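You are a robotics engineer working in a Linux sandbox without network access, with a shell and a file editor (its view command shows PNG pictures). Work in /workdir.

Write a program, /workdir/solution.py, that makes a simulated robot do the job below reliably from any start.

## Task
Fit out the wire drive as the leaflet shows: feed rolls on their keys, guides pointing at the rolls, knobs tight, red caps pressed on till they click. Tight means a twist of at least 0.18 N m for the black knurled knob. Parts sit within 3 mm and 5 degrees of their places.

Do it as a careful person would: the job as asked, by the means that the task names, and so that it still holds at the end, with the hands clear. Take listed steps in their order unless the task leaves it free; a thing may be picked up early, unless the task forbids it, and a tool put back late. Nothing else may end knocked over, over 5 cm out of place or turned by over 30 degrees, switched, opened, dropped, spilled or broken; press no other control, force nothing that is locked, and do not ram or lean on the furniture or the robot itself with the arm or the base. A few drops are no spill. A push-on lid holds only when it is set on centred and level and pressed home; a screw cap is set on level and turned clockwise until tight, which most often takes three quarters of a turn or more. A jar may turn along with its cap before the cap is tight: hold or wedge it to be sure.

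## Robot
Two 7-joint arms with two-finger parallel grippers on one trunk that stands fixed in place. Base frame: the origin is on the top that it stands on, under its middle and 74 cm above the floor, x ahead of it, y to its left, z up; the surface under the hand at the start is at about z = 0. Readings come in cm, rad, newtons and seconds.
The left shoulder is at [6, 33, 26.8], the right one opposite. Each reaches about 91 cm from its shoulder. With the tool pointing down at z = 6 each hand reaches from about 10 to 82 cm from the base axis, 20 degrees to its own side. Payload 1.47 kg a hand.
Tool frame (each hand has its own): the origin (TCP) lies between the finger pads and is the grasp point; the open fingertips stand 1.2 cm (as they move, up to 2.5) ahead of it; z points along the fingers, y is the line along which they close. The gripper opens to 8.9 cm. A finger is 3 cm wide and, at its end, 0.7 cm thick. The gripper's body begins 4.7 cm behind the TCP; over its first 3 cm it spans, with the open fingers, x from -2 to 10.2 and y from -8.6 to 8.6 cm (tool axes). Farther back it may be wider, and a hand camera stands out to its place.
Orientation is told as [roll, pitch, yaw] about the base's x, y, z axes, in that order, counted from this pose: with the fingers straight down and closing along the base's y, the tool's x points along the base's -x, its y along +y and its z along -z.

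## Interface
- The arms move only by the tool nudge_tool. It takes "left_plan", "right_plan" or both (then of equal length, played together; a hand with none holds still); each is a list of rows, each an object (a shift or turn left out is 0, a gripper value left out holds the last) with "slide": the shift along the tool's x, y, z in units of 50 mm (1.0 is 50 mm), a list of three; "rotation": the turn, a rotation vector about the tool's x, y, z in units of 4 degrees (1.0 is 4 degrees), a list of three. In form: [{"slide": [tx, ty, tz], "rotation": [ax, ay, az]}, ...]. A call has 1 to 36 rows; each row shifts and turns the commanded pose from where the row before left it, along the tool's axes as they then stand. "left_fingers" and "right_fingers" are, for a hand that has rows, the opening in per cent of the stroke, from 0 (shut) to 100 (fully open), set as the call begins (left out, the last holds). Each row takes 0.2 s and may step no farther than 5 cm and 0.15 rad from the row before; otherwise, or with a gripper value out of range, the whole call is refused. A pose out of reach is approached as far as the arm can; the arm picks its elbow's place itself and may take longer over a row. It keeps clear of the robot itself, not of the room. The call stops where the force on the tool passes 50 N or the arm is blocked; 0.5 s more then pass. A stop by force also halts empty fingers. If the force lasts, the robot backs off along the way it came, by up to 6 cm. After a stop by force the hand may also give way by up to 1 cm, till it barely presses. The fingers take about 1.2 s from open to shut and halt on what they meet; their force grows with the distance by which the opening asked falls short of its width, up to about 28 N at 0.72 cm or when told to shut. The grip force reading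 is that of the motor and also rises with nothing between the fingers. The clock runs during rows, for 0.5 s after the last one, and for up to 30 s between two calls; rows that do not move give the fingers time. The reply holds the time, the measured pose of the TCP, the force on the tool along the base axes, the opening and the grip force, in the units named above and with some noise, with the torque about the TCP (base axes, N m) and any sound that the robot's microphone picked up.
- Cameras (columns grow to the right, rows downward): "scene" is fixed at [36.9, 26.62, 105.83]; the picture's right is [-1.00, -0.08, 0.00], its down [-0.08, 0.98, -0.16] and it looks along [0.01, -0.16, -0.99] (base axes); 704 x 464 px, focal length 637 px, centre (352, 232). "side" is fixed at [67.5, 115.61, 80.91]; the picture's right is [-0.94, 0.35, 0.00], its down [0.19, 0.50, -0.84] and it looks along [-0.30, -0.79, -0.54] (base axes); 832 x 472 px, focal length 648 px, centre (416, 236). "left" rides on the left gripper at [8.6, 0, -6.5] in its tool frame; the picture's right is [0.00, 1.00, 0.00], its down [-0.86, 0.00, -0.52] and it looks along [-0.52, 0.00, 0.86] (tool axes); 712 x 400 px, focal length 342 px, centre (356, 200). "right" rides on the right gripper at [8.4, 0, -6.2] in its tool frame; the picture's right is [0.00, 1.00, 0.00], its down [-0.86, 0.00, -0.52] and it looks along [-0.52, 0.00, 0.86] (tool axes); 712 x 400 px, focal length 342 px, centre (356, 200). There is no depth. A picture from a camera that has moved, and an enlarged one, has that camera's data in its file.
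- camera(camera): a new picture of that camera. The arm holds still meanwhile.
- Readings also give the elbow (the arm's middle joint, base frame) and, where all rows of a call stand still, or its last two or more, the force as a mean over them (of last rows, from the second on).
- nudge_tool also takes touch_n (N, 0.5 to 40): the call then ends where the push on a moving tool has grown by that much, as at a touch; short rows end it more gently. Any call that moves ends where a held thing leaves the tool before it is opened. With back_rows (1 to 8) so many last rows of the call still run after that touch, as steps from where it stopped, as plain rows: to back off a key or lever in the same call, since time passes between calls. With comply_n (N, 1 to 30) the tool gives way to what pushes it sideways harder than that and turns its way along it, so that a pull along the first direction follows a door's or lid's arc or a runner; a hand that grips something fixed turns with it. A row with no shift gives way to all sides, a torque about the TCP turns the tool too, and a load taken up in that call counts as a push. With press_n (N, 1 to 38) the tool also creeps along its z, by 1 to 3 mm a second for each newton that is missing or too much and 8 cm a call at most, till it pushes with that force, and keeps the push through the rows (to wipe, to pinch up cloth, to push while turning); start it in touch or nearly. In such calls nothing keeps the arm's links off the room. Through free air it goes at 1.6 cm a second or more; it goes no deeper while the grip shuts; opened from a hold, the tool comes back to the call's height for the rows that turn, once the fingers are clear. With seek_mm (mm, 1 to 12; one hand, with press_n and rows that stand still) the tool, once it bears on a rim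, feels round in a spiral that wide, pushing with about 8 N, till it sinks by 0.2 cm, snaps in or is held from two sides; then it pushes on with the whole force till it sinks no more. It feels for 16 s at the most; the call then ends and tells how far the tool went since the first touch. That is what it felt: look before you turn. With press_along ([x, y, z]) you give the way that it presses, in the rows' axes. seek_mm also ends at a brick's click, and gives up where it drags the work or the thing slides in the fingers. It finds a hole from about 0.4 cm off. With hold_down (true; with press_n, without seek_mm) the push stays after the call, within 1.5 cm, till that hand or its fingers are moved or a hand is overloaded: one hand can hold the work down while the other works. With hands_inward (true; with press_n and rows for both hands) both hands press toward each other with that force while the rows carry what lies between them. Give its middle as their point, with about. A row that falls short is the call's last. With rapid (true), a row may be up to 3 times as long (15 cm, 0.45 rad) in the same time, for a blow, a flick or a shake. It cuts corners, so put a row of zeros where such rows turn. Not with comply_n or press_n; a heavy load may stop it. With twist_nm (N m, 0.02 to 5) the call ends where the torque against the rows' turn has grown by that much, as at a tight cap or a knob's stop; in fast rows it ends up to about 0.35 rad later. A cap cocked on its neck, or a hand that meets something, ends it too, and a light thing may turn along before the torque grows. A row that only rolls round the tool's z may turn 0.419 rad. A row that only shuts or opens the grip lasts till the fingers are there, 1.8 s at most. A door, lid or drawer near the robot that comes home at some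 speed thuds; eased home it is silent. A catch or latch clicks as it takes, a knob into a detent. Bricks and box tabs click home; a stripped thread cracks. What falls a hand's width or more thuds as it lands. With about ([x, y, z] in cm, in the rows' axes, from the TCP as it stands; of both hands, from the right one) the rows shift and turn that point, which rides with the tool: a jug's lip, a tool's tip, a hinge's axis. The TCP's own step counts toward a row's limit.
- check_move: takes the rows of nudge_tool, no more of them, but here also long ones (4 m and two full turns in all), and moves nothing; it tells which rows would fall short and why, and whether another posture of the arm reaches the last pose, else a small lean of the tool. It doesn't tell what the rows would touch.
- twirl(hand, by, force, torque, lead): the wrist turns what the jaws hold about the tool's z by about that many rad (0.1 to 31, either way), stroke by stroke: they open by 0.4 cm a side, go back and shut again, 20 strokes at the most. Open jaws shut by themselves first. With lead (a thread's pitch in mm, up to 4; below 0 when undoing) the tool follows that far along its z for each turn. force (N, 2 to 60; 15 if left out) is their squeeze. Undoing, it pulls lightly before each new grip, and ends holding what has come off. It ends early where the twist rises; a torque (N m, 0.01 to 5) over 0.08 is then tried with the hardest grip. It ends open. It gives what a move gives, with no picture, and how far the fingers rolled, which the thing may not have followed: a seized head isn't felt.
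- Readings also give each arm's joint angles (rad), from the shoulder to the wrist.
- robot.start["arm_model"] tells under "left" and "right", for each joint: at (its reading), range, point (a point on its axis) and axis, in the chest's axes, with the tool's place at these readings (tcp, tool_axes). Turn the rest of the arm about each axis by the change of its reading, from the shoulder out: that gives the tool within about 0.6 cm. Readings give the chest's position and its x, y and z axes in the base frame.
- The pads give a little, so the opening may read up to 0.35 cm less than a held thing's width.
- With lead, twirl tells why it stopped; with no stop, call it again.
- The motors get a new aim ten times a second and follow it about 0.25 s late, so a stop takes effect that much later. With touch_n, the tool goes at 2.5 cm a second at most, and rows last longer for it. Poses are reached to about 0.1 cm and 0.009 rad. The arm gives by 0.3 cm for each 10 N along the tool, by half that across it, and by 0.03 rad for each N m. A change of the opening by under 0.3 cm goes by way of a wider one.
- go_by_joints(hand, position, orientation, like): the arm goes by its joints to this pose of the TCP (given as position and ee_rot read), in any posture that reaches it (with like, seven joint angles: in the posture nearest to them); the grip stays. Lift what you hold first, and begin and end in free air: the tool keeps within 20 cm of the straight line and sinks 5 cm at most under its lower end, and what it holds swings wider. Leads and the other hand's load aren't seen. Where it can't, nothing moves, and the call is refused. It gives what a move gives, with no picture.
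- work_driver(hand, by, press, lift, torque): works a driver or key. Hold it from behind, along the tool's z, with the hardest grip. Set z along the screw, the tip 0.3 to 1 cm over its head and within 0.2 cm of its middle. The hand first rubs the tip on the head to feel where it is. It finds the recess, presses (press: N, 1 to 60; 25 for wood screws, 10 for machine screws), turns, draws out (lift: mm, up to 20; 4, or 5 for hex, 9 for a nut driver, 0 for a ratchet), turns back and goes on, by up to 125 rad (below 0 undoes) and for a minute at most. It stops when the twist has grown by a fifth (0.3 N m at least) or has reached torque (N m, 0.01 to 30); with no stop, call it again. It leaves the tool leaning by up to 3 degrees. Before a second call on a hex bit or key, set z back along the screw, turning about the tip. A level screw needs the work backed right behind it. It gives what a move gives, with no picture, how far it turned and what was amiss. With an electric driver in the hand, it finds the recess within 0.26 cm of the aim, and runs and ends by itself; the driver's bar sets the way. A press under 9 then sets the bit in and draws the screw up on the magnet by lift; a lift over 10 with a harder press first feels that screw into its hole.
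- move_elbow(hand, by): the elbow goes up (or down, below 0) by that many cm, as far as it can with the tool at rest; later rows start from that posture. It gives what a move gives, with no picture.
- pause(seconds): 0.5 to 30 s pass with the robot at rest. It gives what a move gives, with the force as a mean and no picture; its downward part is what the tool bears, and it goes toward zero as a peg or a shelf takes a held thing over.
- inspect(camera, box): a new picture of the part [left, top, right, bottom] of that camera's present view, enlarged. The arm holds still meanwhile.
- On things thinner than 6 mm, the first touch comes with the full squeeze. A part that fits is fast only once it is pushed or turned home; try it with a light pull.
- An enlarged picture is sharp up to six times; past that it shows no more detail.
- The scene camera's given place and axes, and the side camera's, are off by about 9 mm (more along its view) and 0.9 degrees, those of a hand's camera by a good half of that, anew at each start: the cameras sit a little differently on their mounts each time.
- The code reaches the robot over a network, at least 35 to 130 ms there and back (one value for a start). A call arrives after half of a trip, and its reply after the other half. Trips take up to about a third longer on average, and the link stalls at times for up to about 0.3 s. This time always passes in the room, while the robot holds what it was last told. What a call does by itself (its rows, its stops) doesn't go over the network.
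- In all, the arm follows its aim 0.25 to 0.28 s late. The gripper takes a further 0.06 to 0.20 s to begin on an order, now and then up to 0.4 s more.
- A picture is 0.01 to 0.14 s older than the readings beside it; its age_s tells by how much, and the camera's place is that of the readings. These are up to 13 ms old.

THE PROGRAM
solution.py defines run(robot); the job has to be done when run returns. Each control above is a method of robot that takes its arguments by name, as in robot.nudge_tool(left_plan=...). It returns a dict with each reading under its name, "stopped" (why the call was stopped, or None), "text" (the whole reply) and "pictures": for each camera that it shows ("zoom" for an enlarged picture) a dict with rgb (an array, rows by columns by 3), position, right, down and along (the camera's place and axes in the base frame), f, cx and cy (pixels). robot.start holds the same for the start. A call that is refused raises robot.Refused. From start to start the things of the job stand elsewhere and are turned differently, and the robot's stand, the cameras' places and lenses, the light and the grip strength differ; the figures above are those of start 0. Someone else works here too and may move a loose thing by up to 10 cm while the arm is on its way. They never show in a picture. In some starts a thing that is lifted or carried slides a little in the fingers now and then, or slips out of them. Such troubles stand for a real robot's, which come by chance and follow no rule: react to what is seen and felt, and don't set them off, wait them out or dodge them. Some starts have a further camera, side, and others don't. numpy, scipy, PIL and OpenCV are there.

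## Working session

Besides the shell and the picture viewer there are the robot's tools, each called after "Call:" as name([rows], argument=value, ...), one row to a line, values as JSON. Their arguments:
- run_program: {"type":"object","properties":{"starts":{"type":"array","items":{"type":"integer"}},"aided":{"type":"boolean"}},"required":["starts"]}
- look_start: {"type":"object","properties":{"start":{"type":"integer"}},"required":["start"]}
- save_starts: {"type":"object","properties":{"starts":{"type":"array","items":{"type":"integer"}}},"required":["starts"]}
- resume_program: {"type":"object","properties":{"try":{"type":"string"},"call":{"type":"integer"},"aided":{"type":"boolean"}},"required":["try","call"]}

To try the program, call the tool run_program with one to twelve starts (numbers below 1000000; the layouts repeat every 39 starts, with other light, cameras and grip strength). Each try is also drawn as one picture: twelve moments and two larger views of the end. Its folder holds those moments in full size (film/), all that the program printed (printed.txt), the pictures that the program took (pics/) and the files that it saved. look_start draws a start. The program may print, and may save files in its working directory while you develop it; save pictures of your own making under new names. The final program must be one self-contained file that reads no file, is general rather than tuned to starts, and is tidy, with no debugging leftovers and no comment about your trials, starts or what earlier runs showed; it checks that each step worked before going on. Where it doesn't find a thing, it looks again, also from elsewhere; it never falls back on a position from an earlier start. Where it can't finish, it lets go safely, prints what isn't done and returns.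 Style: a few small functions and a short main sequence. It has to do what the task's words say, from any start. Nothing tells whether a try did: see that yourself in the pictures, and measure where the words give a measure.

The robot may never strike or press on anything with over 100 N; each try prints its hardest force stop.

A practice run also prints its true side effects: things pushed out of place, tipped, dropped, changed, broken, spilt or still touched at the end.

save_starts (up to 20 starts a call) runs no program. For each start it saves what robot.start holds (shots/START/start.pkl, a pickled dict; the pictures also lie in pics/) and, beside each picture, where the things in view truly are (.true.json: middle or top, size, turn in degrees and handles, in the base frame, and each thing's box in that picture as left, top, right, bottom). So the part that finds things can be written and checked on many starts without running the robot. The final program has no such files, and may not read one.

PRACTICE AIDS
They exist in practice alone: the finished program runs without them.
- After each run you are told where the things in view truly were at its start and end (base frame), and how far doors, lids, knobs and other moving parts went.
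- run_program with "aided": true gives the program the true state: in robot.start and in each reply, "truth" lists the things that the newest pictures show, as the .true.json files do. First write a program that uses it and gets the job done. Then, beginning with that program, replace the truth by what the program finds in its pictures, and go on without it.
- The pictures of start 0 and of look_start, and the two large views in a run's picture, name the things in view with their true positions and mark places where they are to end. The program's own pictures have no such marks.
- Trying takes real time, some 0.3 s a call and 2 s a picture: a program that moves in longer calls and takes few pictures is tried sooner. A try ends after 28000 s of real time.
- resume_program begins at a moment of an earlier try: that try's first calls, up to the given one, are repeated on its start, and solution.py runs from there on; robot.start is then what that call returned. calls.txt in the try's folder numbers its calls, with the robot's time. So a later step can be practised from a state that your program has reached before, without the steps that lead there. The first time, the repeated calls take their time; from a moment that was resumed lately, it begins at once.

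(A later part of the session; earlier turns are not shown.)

```bash
cd /workdir; ls; ls src tmp | head -150; wc -l src/*; cmp solution.py tmp/final_v8.py && echo same; cat build.sh final.sh; cat tmp/sub.py
```

```text
__pycache__
build.sh
final.sh
pics
runs
shots
solution.py
src
start0
tmp
src:
a_geometry.py
b_arm.py
c_plan.py
d_shapes.py
e_vision.py
f_things.py
g_bench.py
h_find.py
i_grasp.py
j_work.py

tmp:
armfit.py
balls.py
base0.py
c_left0.npy
c_left1.npy
c_right0.npy
c_right1.npy
cal.py
cal2.py
cal3.py
check.py
dev.py
drives.pkl
drives2.pkl
drop1.py
drv.py
e1.py
e2.py
ex3.py
ex4.py
ex5.py
ex6.py
ex7.py
exp1.py
final_v8.py
fixdrives.py
hold
kin.py
lib.py
low.py
m.png
m1.png
m2.png
meas.py
model0.py
mont.py
o.png
odd.pkl
probe.py
show.sh
side.py
sim.py
solution_dev.py
src_v1
src_v2
src_v3
src_v4
src_v5
src_v6a
src_v7
src_v8
stats.pkl
sub.py
t1.py
t10.py
t11.out
t11.py
t12.py
t13.py
t14.py
t15.py
t16.py
t17.py
t18.py
t19.py
t2.py
t20.py
t21.py
t22.py
t23.py
t24.py
t25.py
t26.py
t27.py
t28.py
t29.py
t3.py
t30.py
t31.py
t32.py
t33.py
t34.py
t35.py
t36.py
t37.py
t38.py
t39.py
t4.py
t40.py
t41.py
t42.py
t43.py
t44.py
t45.py
t46.py
t47.py
t5.py
t6.py
t7.py
t8.py
t9.py
t_ik.py
tones.py
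tv.py
u.py
ver.pkl
x0.npy
x1.npy
x2.npy
  127 src/a_geometry.py
  221 src/b_arm.py
   67 src/c_plan.py
   65 src/d_shapes.py
  165 src/e_vision.py
  119 src/f_things.py
  252 src/g_bench.py
  211 src/h_find.py
  207 src/i_grasp.py
  374 src/j_work.py
 1808 total
same
#!/bin/bash
# usage: build.sh [extra files]  -> solution.py
cd /workdir; cat src/[a-y]_*.py "$@" > solution.py; python3 -m py_compile solution.py && wc -l solution.py
#!/bin/bash
cd /workdir; cat src/[a-y]_*.py | grep -v '^ *note(' > solution.py; python3 -m py_compile solution.py && wc -l solution.py; grep -n "note(\|true_near" solution.py; python3 -m pyflakes solution.py 2>/dev/null; awk 'length>120{print FILENAME": "FNR": "length}' solution.py
def sub(f,a,b):
    f=f if '/' in f else __import__('glob').glob(f'/workdir/src/{f}_*.py')[0]
    s=open(f).read(); assert s.count(a)==1,(f,a,s.count(a)); open(f,'w').write(s.replace(a,b))
```

```bash
cd /workdir; diff -r tmp/src_v8 src
```

```text
diff -r tmp/src_v8/f_things.py src/f_things.py
62a63,66
>     @property
>     def upright(self):
>         return self.pose[2, 2] > 0.9
> 
67c71
< def round_kind(name, tones, radius, height, pinch, profile, spins=24, twins=24):
---
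> def round_kind(name, tones, radius, height, pinches, profile, spins=24, twins=24):
70c74
<                 [(pose(z=pinch), 2 * radius)], spins, twins)
---
>                 [(pose(z=z), 2 * radius) for z in pinches], spins, twins)
73c77
< def roll(name, tones, bore, **turns):
---
> def roll(name, tones, bore, pinches, **turns):
75c79
<     return round_kind(name, tones, 1.8, 1.2, 0.75, profile, **turns)
---
>     return round_kind(name, tones, 1.8, 1.2, pinches, profile, **turns)
94,95c98,99
< FEED_ROLL = roll("feed roll", GREY, 0.76, spins=12, twins=1)
< PRESSURE_ROLL = roll("pressure roll", [YELLOW, YELLOW, DARK, DARK, DARK, YELLOW, YELLOW], 0.56)
---
> FEED_ROLL = roll("feed roll", GREY, 0.76, [0.75, 0.45], spins=12, twins=1)
> PRESSURE_ROLL = roll("pressure roll", [YELLOW, YELLOW, DARK, DARK, DARK, YELLOW, YELLOW], 0.56, [0.75])
99c103
< KNOB = round_kind("knob", DARK, 1.3, 2.6, 1.85,
---
> KNOB = round_kind("knob", DARK, 1.3, 2.6, [1.85],
101c105,106
< CAP = round_kind("cap", RED, 0.9, 1.5, 0.8, [(0, 1), (0.55, 1), (0.55, 0), (0.9, 0), (0.9, 1.28), (0.7, 1.5), (0, 1.5)])
---
> CAP = round_kind("cap", RED, 0.9, 1.5, [0.8],
>                  [(0, 1), (0.55, 1), (0.55, 0), (0.9, 0), (0.9, 1.28), (0.7, 1.5), (0, 1.5)])
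diff -r tmp/src_v8/h_find.py src/h_find.py
72c72,73
<     return Part(kind, fit.pose, fit.support * min(1, tone / 0.6) * min(1, shown / 0.65) * min(1, contrast), leaning)
---
>     tone /= 0.35 if kind is MIDDLE else 0.6  # white faces in the shade take on the table's colour
>     return Part(kind, fit.pose, fit.support * min(1, tone) * min(1, shown / 0.65) * min(1, contrast), leaning)
175a177,181
> def mistaken(bench, view, part):
>     """Whether the part is just a fitted one of its kind, taken to be nearer than it is."""
>     return any(other.kind is part.kind and hidden(part.solids(), view.eye, other.middle) for other in bench.fitted)
> 
> 
186c192,193
<             if found and best_of(found).quality > SURE:
---
>             found = [part for part in found if part.quality > SURE and not mistaken(bench, view, part)]
>             if found:
diff -r tmp/src_v8/i_grasp.py src/i_grasp.py
5c5
< TILTS = [0] + [side * tilt for tilt in (0.25, 0.52, 0.79, 1.05, 1.3, pi / 2, 2.1, 2.36) for side in (1, -1)]
---
> TILTS = [0, *[side * tilt for tilt in (0.25, 0.52, 0.79, 1.05, 1.3, pi / 2, 2.09, 2.36) for side in (1, -1)], pi]
37c37
<     for (rank, (pinch, width)), tilt, aside in product(enumerate(kind.pinches), TILTS, (0, 0.6, -0.6, 1.1, -1.1)):
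---
>     for (rank, (pinch, width)), tilt, aside in product(enumerate(kind.pinches), TILTS, (0, 0.6, -0.6, 1.08, -1.08)):
105c105,108
<     """Where to take the part, best first: its goal, then a free spot, upright or lying so that it can be stood up."""
---
>     """Where to take the part, best first: its goal, or a free spot, upright or lying so that it can be stood up.
> 
>     The raised poses are for tilted fingers, which meet the table just before the part does.
>     """
109c112
<     if not part.leaning and (kind is not FEED_ROLL or part.pose[2, 2] > 0.9):
---
>     if not part.leaning and (kind is not FEED_ROLL or part.upright):
111,113c114,120
<     yield upright
<     yield [T for T in lying if plan_transfer(bench, Part(kind, T), upright[::2])]
<     yield lying
---
>     for height in (0, 0.55):
>         yield [pose(z=height) @ T for T in upright]
>     handy = [T for T in lying if plan_transfer(bench, Part(kind, T), [goal, *upright[::2]])]
>     for poses, height in product((handy, lying), (0, 0.55, 1)):
>         yield [pose(z=height) @ T for T in poses]
>     if kind not in GUIDES:
>         yield [T @ pose(*-part.middle[:2], -part.foot) @ part.pose for T in upright]
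172c179
<     gain += 5 * open_above(part.kind, ways[:, -1] @ part.pose, solids)
---
>     gain += 5 * open_above(part.kind, ways[:, -1] @ part.pose, solids) + np.abs(unit(shifts) @ part.pose[:3, 2]) / 2
180c187
<     A tall part is touched behind its middle, so that it does not tip.
---
>     A tall part that stands upright is touched behind its middle, so that it does not tip.
183c190
<     solids, behind = around + grown(hand.guard, 0.25), 0.8 * (np.ptp(heights) > 2)
---
>     solids, behind = around + grown(hand.guard, 0.25), 0.8 * (part.upright and np.ptp(heights) > 2)
diff -r tmp/src_v8/j_work.py src/j_work.py
67c67
<     for _ in range(5):
---
>     for attempt in range(6):
80c80,83
<             return drag(bench, part)
---
>             hand.shunned.append(transfer.pick)
>             if attempt:
>                 return drag(bench, part)
>             continue
145c148,149
<     hand.glide(pose(z=-0.4) @ tool, 0.15, touch_n=5 if on_drive(hand.hold.goal) else 2)
---
>     beyond, force = (0.4, 5) if on_drive(hand.hold.goal) else (1.3, 2)
>     hand.glide(pose(z=-beyond) @ tool, 0.15, touch_n=force)
154,155c158,162
<     (bench.fitted if on_drive(hold.goal) else bench.loose).append(Part(hold.kind, hold.goal))
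<     hand.hold = None
---
>     part, hand.hold = Part(hold.kind, hold.goal), None
>     if on_drive(part.pose):
>         bench.fitted.append(part)
>     else:
>         bench.loose.append(Part(part.kind, pose(z=-part.foot) @ part.pose))
296,298c303,307
<     likely = [part for part in bench.doubtful if part.kind is kind and kind in bench.missing()]
<     if likely:
<         bench.loose.append(max(likely, key=lambda part: part.quality + 0.2 * bench.chance.random()))
---
>     likely = [part for part in bench.doubtful + bench.loose if part.kind is kind and part.quality <= SURE]
>     if likely and kind in bench.missing():
>         part = max(likely, key=lambda part: max(part.quality, 0.5) + 0.2 * bench.chance.random())
>         if part not in bench.loose:
>             bench.loose.append(part)
304c313
<     for _ in range(12):
---
>     for _ in range(16):
```

```bash
cd /workdir; cat src/a_geometry.py src/b_arm.py src/c_plan.py src/d_shapes.py
```

```text
"""Fit out the wire drive: feed rolls, pressure rolls, guides, knobs, bridge, caps.

Lengths are in cm, angles in rad, and poses are 4 x 4 matrices in the robot's base frame.
"""
from collections import Counter
from copy import copy
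from dataclasses import dataclass
from functools import cache, cached_property
from itertools import product, zip_longest

import cv2
import numpy as np
from numpy import pi
from numpy.linalg import inv, norm
from scipy import ndimage
from scipy.spatial.transform import Rotation


class Failed(Exception):
    """A step did not work."""


# ---------------------------------------------------------------- geometry

def pose(x=0.0, y=0.0, z=0.0, rx=0.0, ry=0.0, rz=0.0):
    """A shift, and a turn about the fixed x, y and z axes in that order."""
    T = np.eye(4)
    T[:3, :3] = Rotation.from_euler("xyz", [rx, ry, rz]).as_matrix()
    T[:3, 3] = x, y, z
    return T


def apply(T, points):
    return np.asarray(points, float) @ T[:3, :3].T + T[:3, 3]


def turn_of(T):
    return Rotation.from_matrix(T[..., :3, :3]).as_rotvec()


def yaw_of(T):
    return np.arctan2(T[1, 0], T[0, 0])


def apart(A, B):
    return norm(A[:3, 3] - B[:3, 3])


def unit(vectors):
    return vectors / (norm(vectors, axis=-1, keepdims=True) + 1e-12)


def grid(*ranges):
    return np.array(list(product(*ranges)), float)


def span(half, step):
    return np.arange(-round(half / step), round(half / step) + 1) * step


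def wrap(angle):
    return (angle + pi) % (2 * pi) - pi


def circle(count):
    return np.arange(count) * 2 * pi / count


def box(T, x, y, z, rounding=0.0):
    """A solid that spans the given ranges in frame T, with its upright edges rounded."""
    low, high = np.array([x, y, z], float).T
    return inv(T @ pose(*(low + high) / 2)), (high - low) / 2, rounding


def post(T, radius, z):
    return box(T, (-radius, radius), (-radius, radius), z, radius)


def placed(solids, T):
    return [(own @ inv(T), half, rounding) for own, half, rounding in solids]


def grown(solids, by):
    return [(own, half + by, rounding + by) for own, half, rounding in solids]


def distance(solids, points, far=9.0):
    """Distance of each point from the nearest solid: below 0 inside it, and far at the most."""
    flat = np.ascontiguousarray(points.reshape(-1, 3).T, np.float32)
    nearest, low, high = np.full(flat.shape[1], far, np.float32), flat.min(1), flat.max(1)
    for T, half, rounding in solids:
        if (np.abs(apply(T, (low + high) / 2)) - np.abs(T[:3, :3]) @ (high - low) / 2 < half + far).all():
            x, y, z = (np.abs(np.float32(T[:3, :3]) @ flat + np.float32(T[:3, 3:]))
                       - np.float32(half - [rounding, rounding, 0])[:, None])
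            r = np.sqrt(x.clip(0) ** 2 + y.clip(0) ** 2) + np.minimum(np.maximum(x, y), 0) - np.float32(rounding)
            outside = np.sqrt(r.clip(0) ** 2 + z.clip(0) ** 2)
            nearest = np.minimum(nearest, outside + np.minimum(np.maximum(r, z), 0))
    return nearest.reshape(points.shape[:-1])


def riding(poses, balls):
    """The middles of the balls (x, y, z, radius) when they ride on each of the poses."""
    return balls[:, :3] @ poses[..., :3, :3].swapaxes(-1, -2) + poses[..., None, :3, 3]


def gap(solids, poses, balls):
    """For each pose, the clearance of the balls that ride on it."""
    return (distance(solids, riding(poses, balls), balls[:, 3].max() + 3) - balls[:, 3]).min(-1)


def hidden(solids, eye, points):
    """Which of the points lie in or behind a solid, seen from the eye."""
    behind = np.zeros(points.shape[:-1], bool)
    for T, half, rounding in solids:
        start, half = apply(T, eye), half - [0.15 * rounding, 0.15 * rounding, 0]
        way = apply(T, points) - start + 1e-9
        a, b = (-half - start) / way, (half - start) / way
        behind |= np.maximum(np.minimum(a, b).max(-1), 0) < np.minimum(np.maximum(a, b).min(-1), 1)
    return behind


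def beads(a, b, radius, spacing):
    """Balls in a row from a to b."""
    count = 1 + int(np.ceil(norm(np.subtract(a, b)) / spacing))
    return np.c_[np.linspace(a, b, count), np.full(count, radius)]


# ---------------------------------------------------------------- the robot

ORIGIN = np.eye(4)
DOWN = pose(ry=pi)
STROKE = 8.9
GUARD = 1.8  # the distance that the robot keeps from itself
# The right arm stretched upward, from its foot: link, two ends and radius. The left is its mirror image.
LINKS = [(2, (0, 7.5, 26.8), (0, 7.5, 39), 4.8), (2, (0, 0, 40), (0, 0, 47), 5),
         (3, (0, 0, 47), (5.3, 0, 56), 5), (4, (5.3, -9, 56), (-2.5, -9, 67), 4.5),
         (5, (-2.5, 0, 68), (-2.5, 0, 77), 4.5), (5, (-2.5, -6.5, 84), (-2.5, -5.5, 90.4), 3.8),
         (6, (-2.5, 0, 90.4), (-10.1, 0, 90.4), 4.2), (6, (-10.1, 0, 87), (-10.1, 0, 99), 4.2)]
TRUNK = [post(ORIGIN, 5.05, (0, 5)), post(pose(-1), 4.9, (5, 11)),
         box(ORIGIN, (-12, 6), (-3.2, 3.2), (9, 11.5), 1), post(pose(-1, 0, 11, ry=-0.233), 2.2, (0, 120))]
# Starting values for joints 3, 5 and 6: the plain posture, then those that reach near the arm's own foot.
POSTURES = [(0, 0, 1.1)] + [(s * a, s * b, c) for s in (1, -1) for a, b, c in
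                            ((0.8, 0.3, 1.1), (1.3, 1.2, 1.2), (0, 1.6, 0.3), (0.3, 2.6, -0.9), (-0.5, 2.4, -0.9))]
FOLDED = -0.6, 0, 1.3, 0, 2.5  # joints 2 to 6 with the hand drawn in above the arm's foot


def fingertip(opening):
    """How far the fingertips stand ahead of the TCP."""
    return np.sqrt(5.5 ** 2 - (opening / 2 - 0.9) ** 2) - 2.99


def finger_balls(opening):
    """Points on the outside of both fingers, and balls along their levers."""
    rows = [beads((-half, opening / 2 + out, fingertip(opening) - back),
                  (half, opening / 2 + out, fingertip(opening) - back), 0.4 * (out > 1.5), 0.5 if back == 0 else 1)
            for back, out, half in ((0, 0, 1.5), (0, 0.7, 1.5), (1, 0.7, 1.5), (1, 1.2, 0.9), (2, 0, 1.5),
                                    (2, 0.7, 1.5), (2.4, 1.2, 0.9), (3.8, 0, 1.5), (3.8, 0.7, 1.5),
                                    (3.8, 2.0, 1.1), (5, 3.3, 1.1), (6.1, 4.1, 1.1))]
    side = np.vstack(rows)
    return np.vstack([side, side * [1, -1, 1, 1]])


def finger_solids(opening):
    """The fingers as they stand in a hand camera's view."""
    return [box(pose(0, 0, fingertip(opening), rz=turn) @ pose(y=opening / 2), x, y, z) for turn in (0, pi)
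            for x, y, z in (((-1.6, 1.6), (0.06, 0.8), (-4, 0.1)), ((-1, 1), (0.7, 1.4), (-4, -1.1)),
                            ((-1.6, 1.6), (0.1, 2.4), (-8, -3.2)), ((-1.6, 1.6), (2, 4.5), (-8, -4.4)))]


def body_balls():
    """The gripper's body with its knuckles, motor box and camera."""
    return np.vstack([beads((0, -4, -6.7), (0, 4, -6.7), 2.1, 1.4), beads((0, -6, -7), (0, 6, -7), 1.5, 12),
                      beads((0, -3, -9.5), (0, 3, -9.5), 3, 2), beads((0, -2, -13), (0, 2, -13), 3.9, 2),
                      beads((-4, -1.5, -9.5), (-4, 1.5, -9.5), 1.8, 1.5), beads((3, 0, -12), (9, 0, -8), 1, 1.5),
                      beads((9.2, 0, -7.3), (9.2, 0, -7.3), 2.5, 1)])


BODY = body_balls()


class Arm:
    """One arm: its kinematics and shape, and the calls that move it."""

    def __init__(self, robot, name):
        self.robot, self.name, self.reply = robot, name, robot.start
        model, chest = robot.start["arm_model"][name], np.array(robot.start["chest position"])
        self.limits = np.array(model["range"]).T + [[0.07], [-0.07]]
        self.limits[:, 3], self.limits[1, 5] = (0.4, 2.92), 2.6  # the elbow and the wrist keep off their far ends
        self.axes, self.points = np.array(model["axis"]), model["point"] + chest
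        self.at, self.tcp = np.array(model["at"]), np.eye(4)
        self.tcp[:3, :3], self.tcp[:3, 3] = np.transpose(model["tool_axes"]), model["tcp"] + chest
        self.foot, self.side = pose(*self.points[0, :2]), np.sign(self.axes[0, 2])
        self.aim, self.heard, self.parked, self.shunned = self.tool, "", None, []
        upright = self.frames(np.zeros(7))
        self.links = [(7, np.c_[apply(self.tcp, BODY[:, :3]), BODY[:, 3]])]
        for link, a, b, radius in LINKS:
            ends = apply(inv(upright[link]) @ self.foot, np.array([a, b]) * [1, self.side, 1])
            self.links.append((link, beads(*ends, radius, 4)))
        self.column = [post(self.foot, 6.4, (0, 1.2)), post(self.foot, 5.2, (0, 32)),
                       box(self.foot, (-9.5, 0), (-2.5, 2.5), (0, 5))]
        self.guard = self.column + [post(self.foot, 7.6, (0, 4)), post(self.foot, 8.2, (4, 32))]  # no hand gets in here

    def frames(self, q):
        """How each link has moved from the model's posture, for joint angles q (..., 7)."""
        T = np.broadcast_to(ORIGIN, q.shape[:-1] + (4, 4))
        frames = [T]
        for i, (axis, point) in enumerate(zip(self.axes, self.points)):
            K = np.zeros((4, 4))
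            K[:3, :3] = np.cross(np.eye(3), axis / norm(axis))
            K[:3, 3] = -K[:3, :3] @ point
            angle = (q[..., i] - self.at[i])[..., None, None]
            T = T @ (ORIGIN + np.sin(angle) * K + (1 - np.cos(angle)) * K @ K)
            frames.append(T)
        return frames

    def forward(self, q):
        return self.frames(q)[7] @ self.tcp

    def inverse(self, goals, q, steps=14):
        """Joint angles near q for each of the goals, and whether they reach it."""
        q = np.array(np.broadcast_to(q, (len(goals), 7)), float)
        for _ in range(steps):
            frames = np.stack(self.frames(q), 1)
            T = frames[:, 7] @ self.tcp
            error = np.c_[goals[:, :3, 3] - T[:, :3, 3], 20 * turn_of(goals @ inv(T))]
            axes = np.einsum("nkij,kj->nki", frames[:, :7, :3, :3], self.axes)
            points = np.einsum("nkij,kj->nki", frames[:, :7, :3, :3], self.points) + frames[:, :7, :3, 3]
            J = np.concatenate([np.cross(axes, T[:, None, :3, 3] - points), 20 * axes], 2)
            J[:, :6] *= np.where((q <= self.limits[0]) | (q >= self.limits[1]), 0.1, 1)[:, :6, None]
            step = (J @ np.linalg.solve(J.swapaxes(1, 2) @ J + 0.1 * np.eye(6), error[..., None]))[..., 0]
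            q += step / np.maximum(1, np.abs(step).max(1, keepdims=True) / 0.5)
            q[:, :6] = np.clip(q[:, :6], *self.limits[:, :6])
        return q, norm(error, axis=1) < 0.05

    def solve(self, goals, postures):
        """Joint angles for each of the goals in its kind of posture, and whether they reach it."""
        wrist = (goals @ [0, 0, -24.7, 1])[:, :3] - self.foot[:3, 3]
        reach = np.clip((norm(wrist[:, :2], axis=1) - 30) / 40, 0, 1)
        q = np.tile([0, -0.5, 0, 2.7, 0, 0, 0], (len(goals), 1))
        q[:, [2, 4, 5]] = postures
        q += np.outer(reach, [0, 1.2, 0, -1.6, 0, 0.3, 0])
        offset = self.forward(q)[:, :2, 3] - self.foot[:2, 3]
        q[:, 0] = self.side * wrap(np.arctan2(wrist[:, 1], wrist[:, 0]) - np.arctan2(offset[:, 1], offset[:, 0]))
        twist = inv(self.forward(q)) @ goals
        q[:, 6] = self.side * np.arctan2(twist[:, 1, 0] - twist[:, 0, 1], twist[:, 0, 0] + twist[:, 1, 1])
        q, reached = self.inverse(goals, q, 18)
        q[:, 6] = wrap(q[:, 6])
        return q, reached & (np.abs(q[:, 6]) < self.limits[1, 6] - 0.15)

    def link_gap(self, solids, q):
        """Clearance of the links from the solids, and of the wrist and hand from the arm's own first links."""
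        frames = self.frames(q)
        points = np.concatenate([riding(frames[link], balls) for link, balls in self.links], -2)
        link, radius = np.array([(link, ball[3]) for link, balls in self.links for ball in balls]).T
        spans = norm(points[..., link < 3, None, :] - points[..., None, link > 5, :], axis=-1)
        return np.min([(distance(solids, points[..., link < 7, :]) - radius[link < 7]).min(-1),
                       (distance(self.column, points[..., link > 4, :]) - radius[link > 4] - GUARD).min(-1),
                       (spans - radius[link < 3, None] - radius[link > 5]).min((-1, -2))], 0)

    def solids(self):
        """The arm where it waits, as an obstacle for the other one."""
        q = self.q if self.parked is None else self.parked
        frames = self.frames(q)
        groups = [(frames[link], balls) for link, balls in self.links[1:]]
        groups.append((self.forward(q), np.array([[0, 0, -1, 5], [0, 0, -8, 7], [9, 0, -7, 3.0]])))
        return self.guard + grown([post(pose(*apply(T, ball[:3])), ball[3], (-ball[3], ball[3]))
                                   for T, balls in groups for ball in balls[::max(1, len(balls) // 2)]], GUARD)

    def read(self, what):
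        return np.array(self.reply[f"{self.name}_{what}"])

    @property
    def q(self):
        return self.read("joint angles")

    @property
    def tool(self):
        return pose(*self.read("position"), *self.read("ee_rot")) @ DOWN

    @property
    def opening(self):
        return float(self.read("width"))

    def call(self, control, aim=None, **arguments):
        """Run a control, and keep track of the commanded pose; returns why it stopped early, if it did."""
        try:
            self.reply = getattr(self.robot, control)(**arguments)
        except self.robot.Refused as refusal:
            raise Failed(f"{control} was refused: {refusal}")
        self.heard += str(self.reply.get("heard") or "")
        arrived = aim is not None and not self.reply["stopped"] and apart(aim, self.tool) < 0.25
        self.aim = aim if arrived else self.tool
        return self.reply["stopped"]

    def nudge(self, rows, aim=None, **options):
        return self.call("nudge_tool", aim, **{f"{self.name}_plan": rows}, **options)

    def glide(self, goal, step=2.0, **options):
        """Go straight to the goal, by so much in each row, and come to rest."""
        change = inv(self.aim) @ goal
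        shift, turn = change[:3, 3], turn_of(change)
        count = int(np.clip(np.ceil(max(norm(shift), 16 * norm(turn)) / step), 1, 34))
        rows = [{"slide": Rotation.from_rotvec(-turn * i / count).apply(shift / count / 5).tolist(),
                 "rotation": (np.degrees(turn / count) / 4).tolist()} for i in range(count)]
        return self.nudge(rows + [{}], goal, **options)

    def move(self, goal, step=2.0, **options):
        """Glide through free air; a second glide makes up for the arm's give where it comes from pressing."""
        for _ in range(2):
            stopped = self.glide(goal, step, **options)
            if stopped:
                break
            if apart(self.tool, goal) < 0.5:
                return
        raise Failed(f"the {self.name} hand did not arrive ({stopped or 'out of reach'})")

    @property
    def down(self):
        """Straight down, in the tool's axes."""
        return (-self.tool[2, :3]).tolist()

    def rest(self):
        self.nudge([{}], self.aim)

    def grip(self, opening):
        self.nudge([{}], self.aim, **{f"{self.name}_fingers": min(100.0, 100 * opening / STROKE)})

    def swing(self, goal):
        """Go to the joint angles, in short pieces that keep to the checked way; False if the posture strays."""
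        stops = np.linspace(self.q, goal, 2 + int(np.abs(goal - self.q)[:6].max() / 0.9))
        return all(self.hop(start, end) for start, end in zip(stops, stops[1:]))

    def hop(self, start, end):
        """One piece of a swing; where it is refused it is halved, and a short one is glided."""
        T = self.forward(end)
        try:
            self.call("go_by_joints", T, hand=self.name, position=T[:3, 3].tolist(), like=end.tolist(),
                      orientation=Rotation.from_matrix((T @ DOWN)[:3, :3]).as_euler("xyz").tolist())
        except Failed:
            note("halving", start, end, T)
            if np.abs(end - start).max() > 0.15:
                return self.hop(start, (start + end) / 2) and self.hop((start + end) / 2, end)
            self.glide(T, touch_n=15)
        if self.reply["stopped"]:
            raise Failed(f"the {self.name} arm did not arrive ({self.reply['stopped']})")
        return np.abs(self.q - end).max() < 0.6 and apart(self.tool, T) < 0.6


# ---------------------------------------------------------------- ways through the room

def hand_balls(opening, load=None):
    """The whole hand in the tool's frame, with what it carries."""
    return np.vstack([finger_balls(opening), BODY] + ([] if load is None else [load]))


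def postures_for(arm, solids, goals, hovers):
    """For each goal, the cost and the angles of the best posture at its hover pose that also reaches the goal."""
    count, kinds = len(goals), len(POSTURES)
    q, reached = arm.solve(np.repeat(goals, kinds, 0), np.tile(POSTURES, (count, 1)))
    above, reached_above = arm.inverse(np.repeat(hovers, kinds, 0), q, 8)
    both = np.stack([q, above], 1)
    slack = np.minimum(both - arm.limits[0], arm.limits[1] - both).min((1, 2))
    good = reached & reached_above & (slack > 0.03) & (np.abs(q - above).max(1) < 0.9)
    cost = np.full(len(q), np.inf)
    if good.any():
        room = arm.link_gap(solids, both[good]).min(1)
        cost[good] = (np.where(room < 0.3, np.inf, 0.3 * np.maximum(0, 3 - room))
                      + 3 * np.maximum(0, 0.3 - slack[good]) + 0.2 * np.abs(q[good, 2]) + 1.5 * (q[good, 5] < 0)
                      + np.abs(above[good] - arm.q) @ [0.05, 0.05, 0.1, 0.05, 0.15, 0.05, 0.04]
                      + sum(4 * (np.abs(above[good] - failed).max(1) < 0.5) for failed in arm.shunned))
    best = cost.reshape(count, kinds).argmin(1) + kinds * np.arange(count)
    return cost[best], above[best]


def route(arm, start, goal, solids, hand, chance):
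    """Joint angles on a way to the goal that is clear for the arm and the hand's balls, grown from both ends."""
    ends = np.array([start, goal])

    def room(q):
        return np.minimum(arm.link_gap(solids, q) + 1, gap(solids + arm.guard, arm.forward(q), hand))

    def clear(a, b):
        q = np.linspace(a, b, 3 + int(np.abs(b - a) @ [14, 14, 10, 10, 6, 6, 3]))
        needed = np.minimum(2.5, at_ends - 0.15 + 3 * norm(q[:, None] - ends, axis=2)).min(1)
        return all((room(q[i::3]) >= needed[i::3]).all() for i in (1, 0, 2))

    def step(q, attempt):
        T = arm.forward(q)
        if attempt < 6:
            return arm.inverse((pose(z=max(3, 19 + attempt // 2 * 7 - T[2, 3])) @ T)[None], q)[0][0]
        if attempt < 8:
            return np.array([q[0], *FOLDED, q[6]])
        if attempt % 4 < 2:
            return arm.inverse((pose(*chance.normal((0, 0, 6), 9)) @ T)[None], q)[0][0]
        return q + chance.normal(0, [0.6, 0.3, 0.4, 0.3, 0.4, 0.4, 0.8])

    def shortened(way):
        far = next(i for i in range(len(way) - 1, 0, -1) if i == 1 or clear(way[0], way[i]))
        return [way[far]] + (shortened(way[far:]) if far < len(way) - 1 else [])

    at_ends, trees = room(ends), [[[q]] for q in ends]
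    if clear(*ends):
        return [goal]
    for attempt in range(500):
        tree, other = trees[attempt % 2], trees[1 - attempt % 2]
        branch = tree[-1 if attempt < 8 else chance.integers(len(tree))]
        q = step(branch[-1], attempt).clip(*arm.limits)
        if (arm.forward(q)[2, 2:] < (0.2, 65)).all() and clear(branch[-1], q):
            tree.append(branch + [q])
            meeting = min(other, key=lambda way: norm(way[-1] - q) + chance.random() * (attempt > 7) - 0.3 * len(way))
            if clear(q, meeting[-1]):
                return shortened((tree[-1] + meeting[::-1])[::1 - 2 * (attempt % 2)])
    raise Failed(f"there is no clear way for the {arm.name} arm")


# ---------------------------------------------------------------- shapes

RED, GREEN, YELLOW, DARK, GREY, TABLE = range(6)


def lathe(profile, T=ORIGIN, count=24):
    """Rings about the z axis, one for each (radius, height) of the profile."""
    radius, z = np.array(profile, float).T[:, :, None]
    radius, angle = radius / np.cos(pi / count), circle(count) + pi / count
    return apply(T, np.stack([radius * np.cos(angle), radius * np.sin(angle), z + 0 * angle], -1))


def brick(x, y, z, T=ORIGIN):
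    return apply(T, lathe([(0, z[0]), (1, z[0]), (1, z[1]), (0, z[1])], count=4) * [x, y, 1])


def hole(x, y, T, count=24):
    """The rim of a hole that goes down from T, with these half widths."""
    return apply(T, lathe([(1.01, 0.002), (1, 0.002), (1, -0.1)], count=count) * [x, y, 1])


class Shape:
    """Surfaces given as rings and their tones, with points along their edges and on their faces."""

    def __init__(self, *surfaces, spacing=0.25):
        quads, tones, edges = [], [], []
        for rings, tone in surfaces:
            after = np.roll(rings, -1, 1)
            face = len(quads) + np.arange(rings[1:, :, 0].size).reshape(len(rings) - 1, -1)
            quads += list(np.stack([rings[:-1], after[:-1], after[1:], rings[1:]], 2).reshape(-1, 4, 3))
            tones += list(np.repeat(np.broadcast_to(tone, len(face)), face.shape[1]))
            for a, b, one, other in ((rings[1:-1], after[1:-1], face[:-1], face[1:]),
                                     (rings[:-1], rings[1:], np.roll(face, 1, 1), face)):
                edges += zip(a.reshape(-1, 3), b.reshape(-1, 3), one.ravel(), other.ravel())
        self.quads, tones = np.array(quads), np.array(tones)
        areas = np.cross(self.quads[:, 2] - self.quads[:, 0], self.quads[:, 3] - self.quads[:, 1])
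        self.normals, areas = unit(areas), norm(areas, axis=1)
        self.inward = np.cross(self.normals[:, None], np.roll(self.quads, -1, 1) - self.quads)
        rows = [(a + (b - a) * (i + 0.5) / count, unit(b - a), (one, other)) for a, b, one, other in edges
                for count in [int(norm(b - a) / spacing + 0.8)] for i in range(count)]
        self.points, self.tangents, self.sides = (np.array(column) for column in zip(*rows))
        one, other = self.sides.T
        self.sharp = ((self.normals[one] * self.normals[other]).sum(1) < 0.75) | (tones[one] != tones[other])
        chance = np.random.default_rng(0)
        self.faces = chance.choice(len(areas), 200, p=areas / areas.sum())
        self.spots = np.einsum("nk,nki->ni", chance.dirichlet([2] * 4, 200), self.quads[self.faces])
        self.tones = tones[self.faces]

    def seen(self, T, eye, blockers=()):
        """Which edge points and which face points the eye sees when the shape stands at T."""
        own_eye = apply(inv(T), eye)
        height = ((own_eye - self.quads[:, 0]) * self.normals).sum(1)
        front = height > 0
        one, other = front[self.sides].T
        seen = np.r_[(one != other) | (one & self.sharp), front[self.faces]]
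        points = np.vstack([self.points, self.spots])[seen]
        rays = own_eye - points
        share = 1 - height[front] / (rays @ self.normals[front].T + 1e-12)
        i, k = np.nonzero((share * norm(rays, axis=1)[:, None] > 0.03) & (share < 1))
        hits, k = points[i] + share[i, k, None] * rays[i], np.flatnonzero(front)[k]
        inside = (np.einsum("nki,nki->nk", hits[:, None] - self.quads[k], self.inward[k]) >= -1e-9).all(1)
        seen[seen] = ~(np.isin(np.arange(len(points)), i[inside]) | hidden(blockers, eye, apply(T, points)))
        return seen[:len(self.points)], seen[len(self.points):]
```

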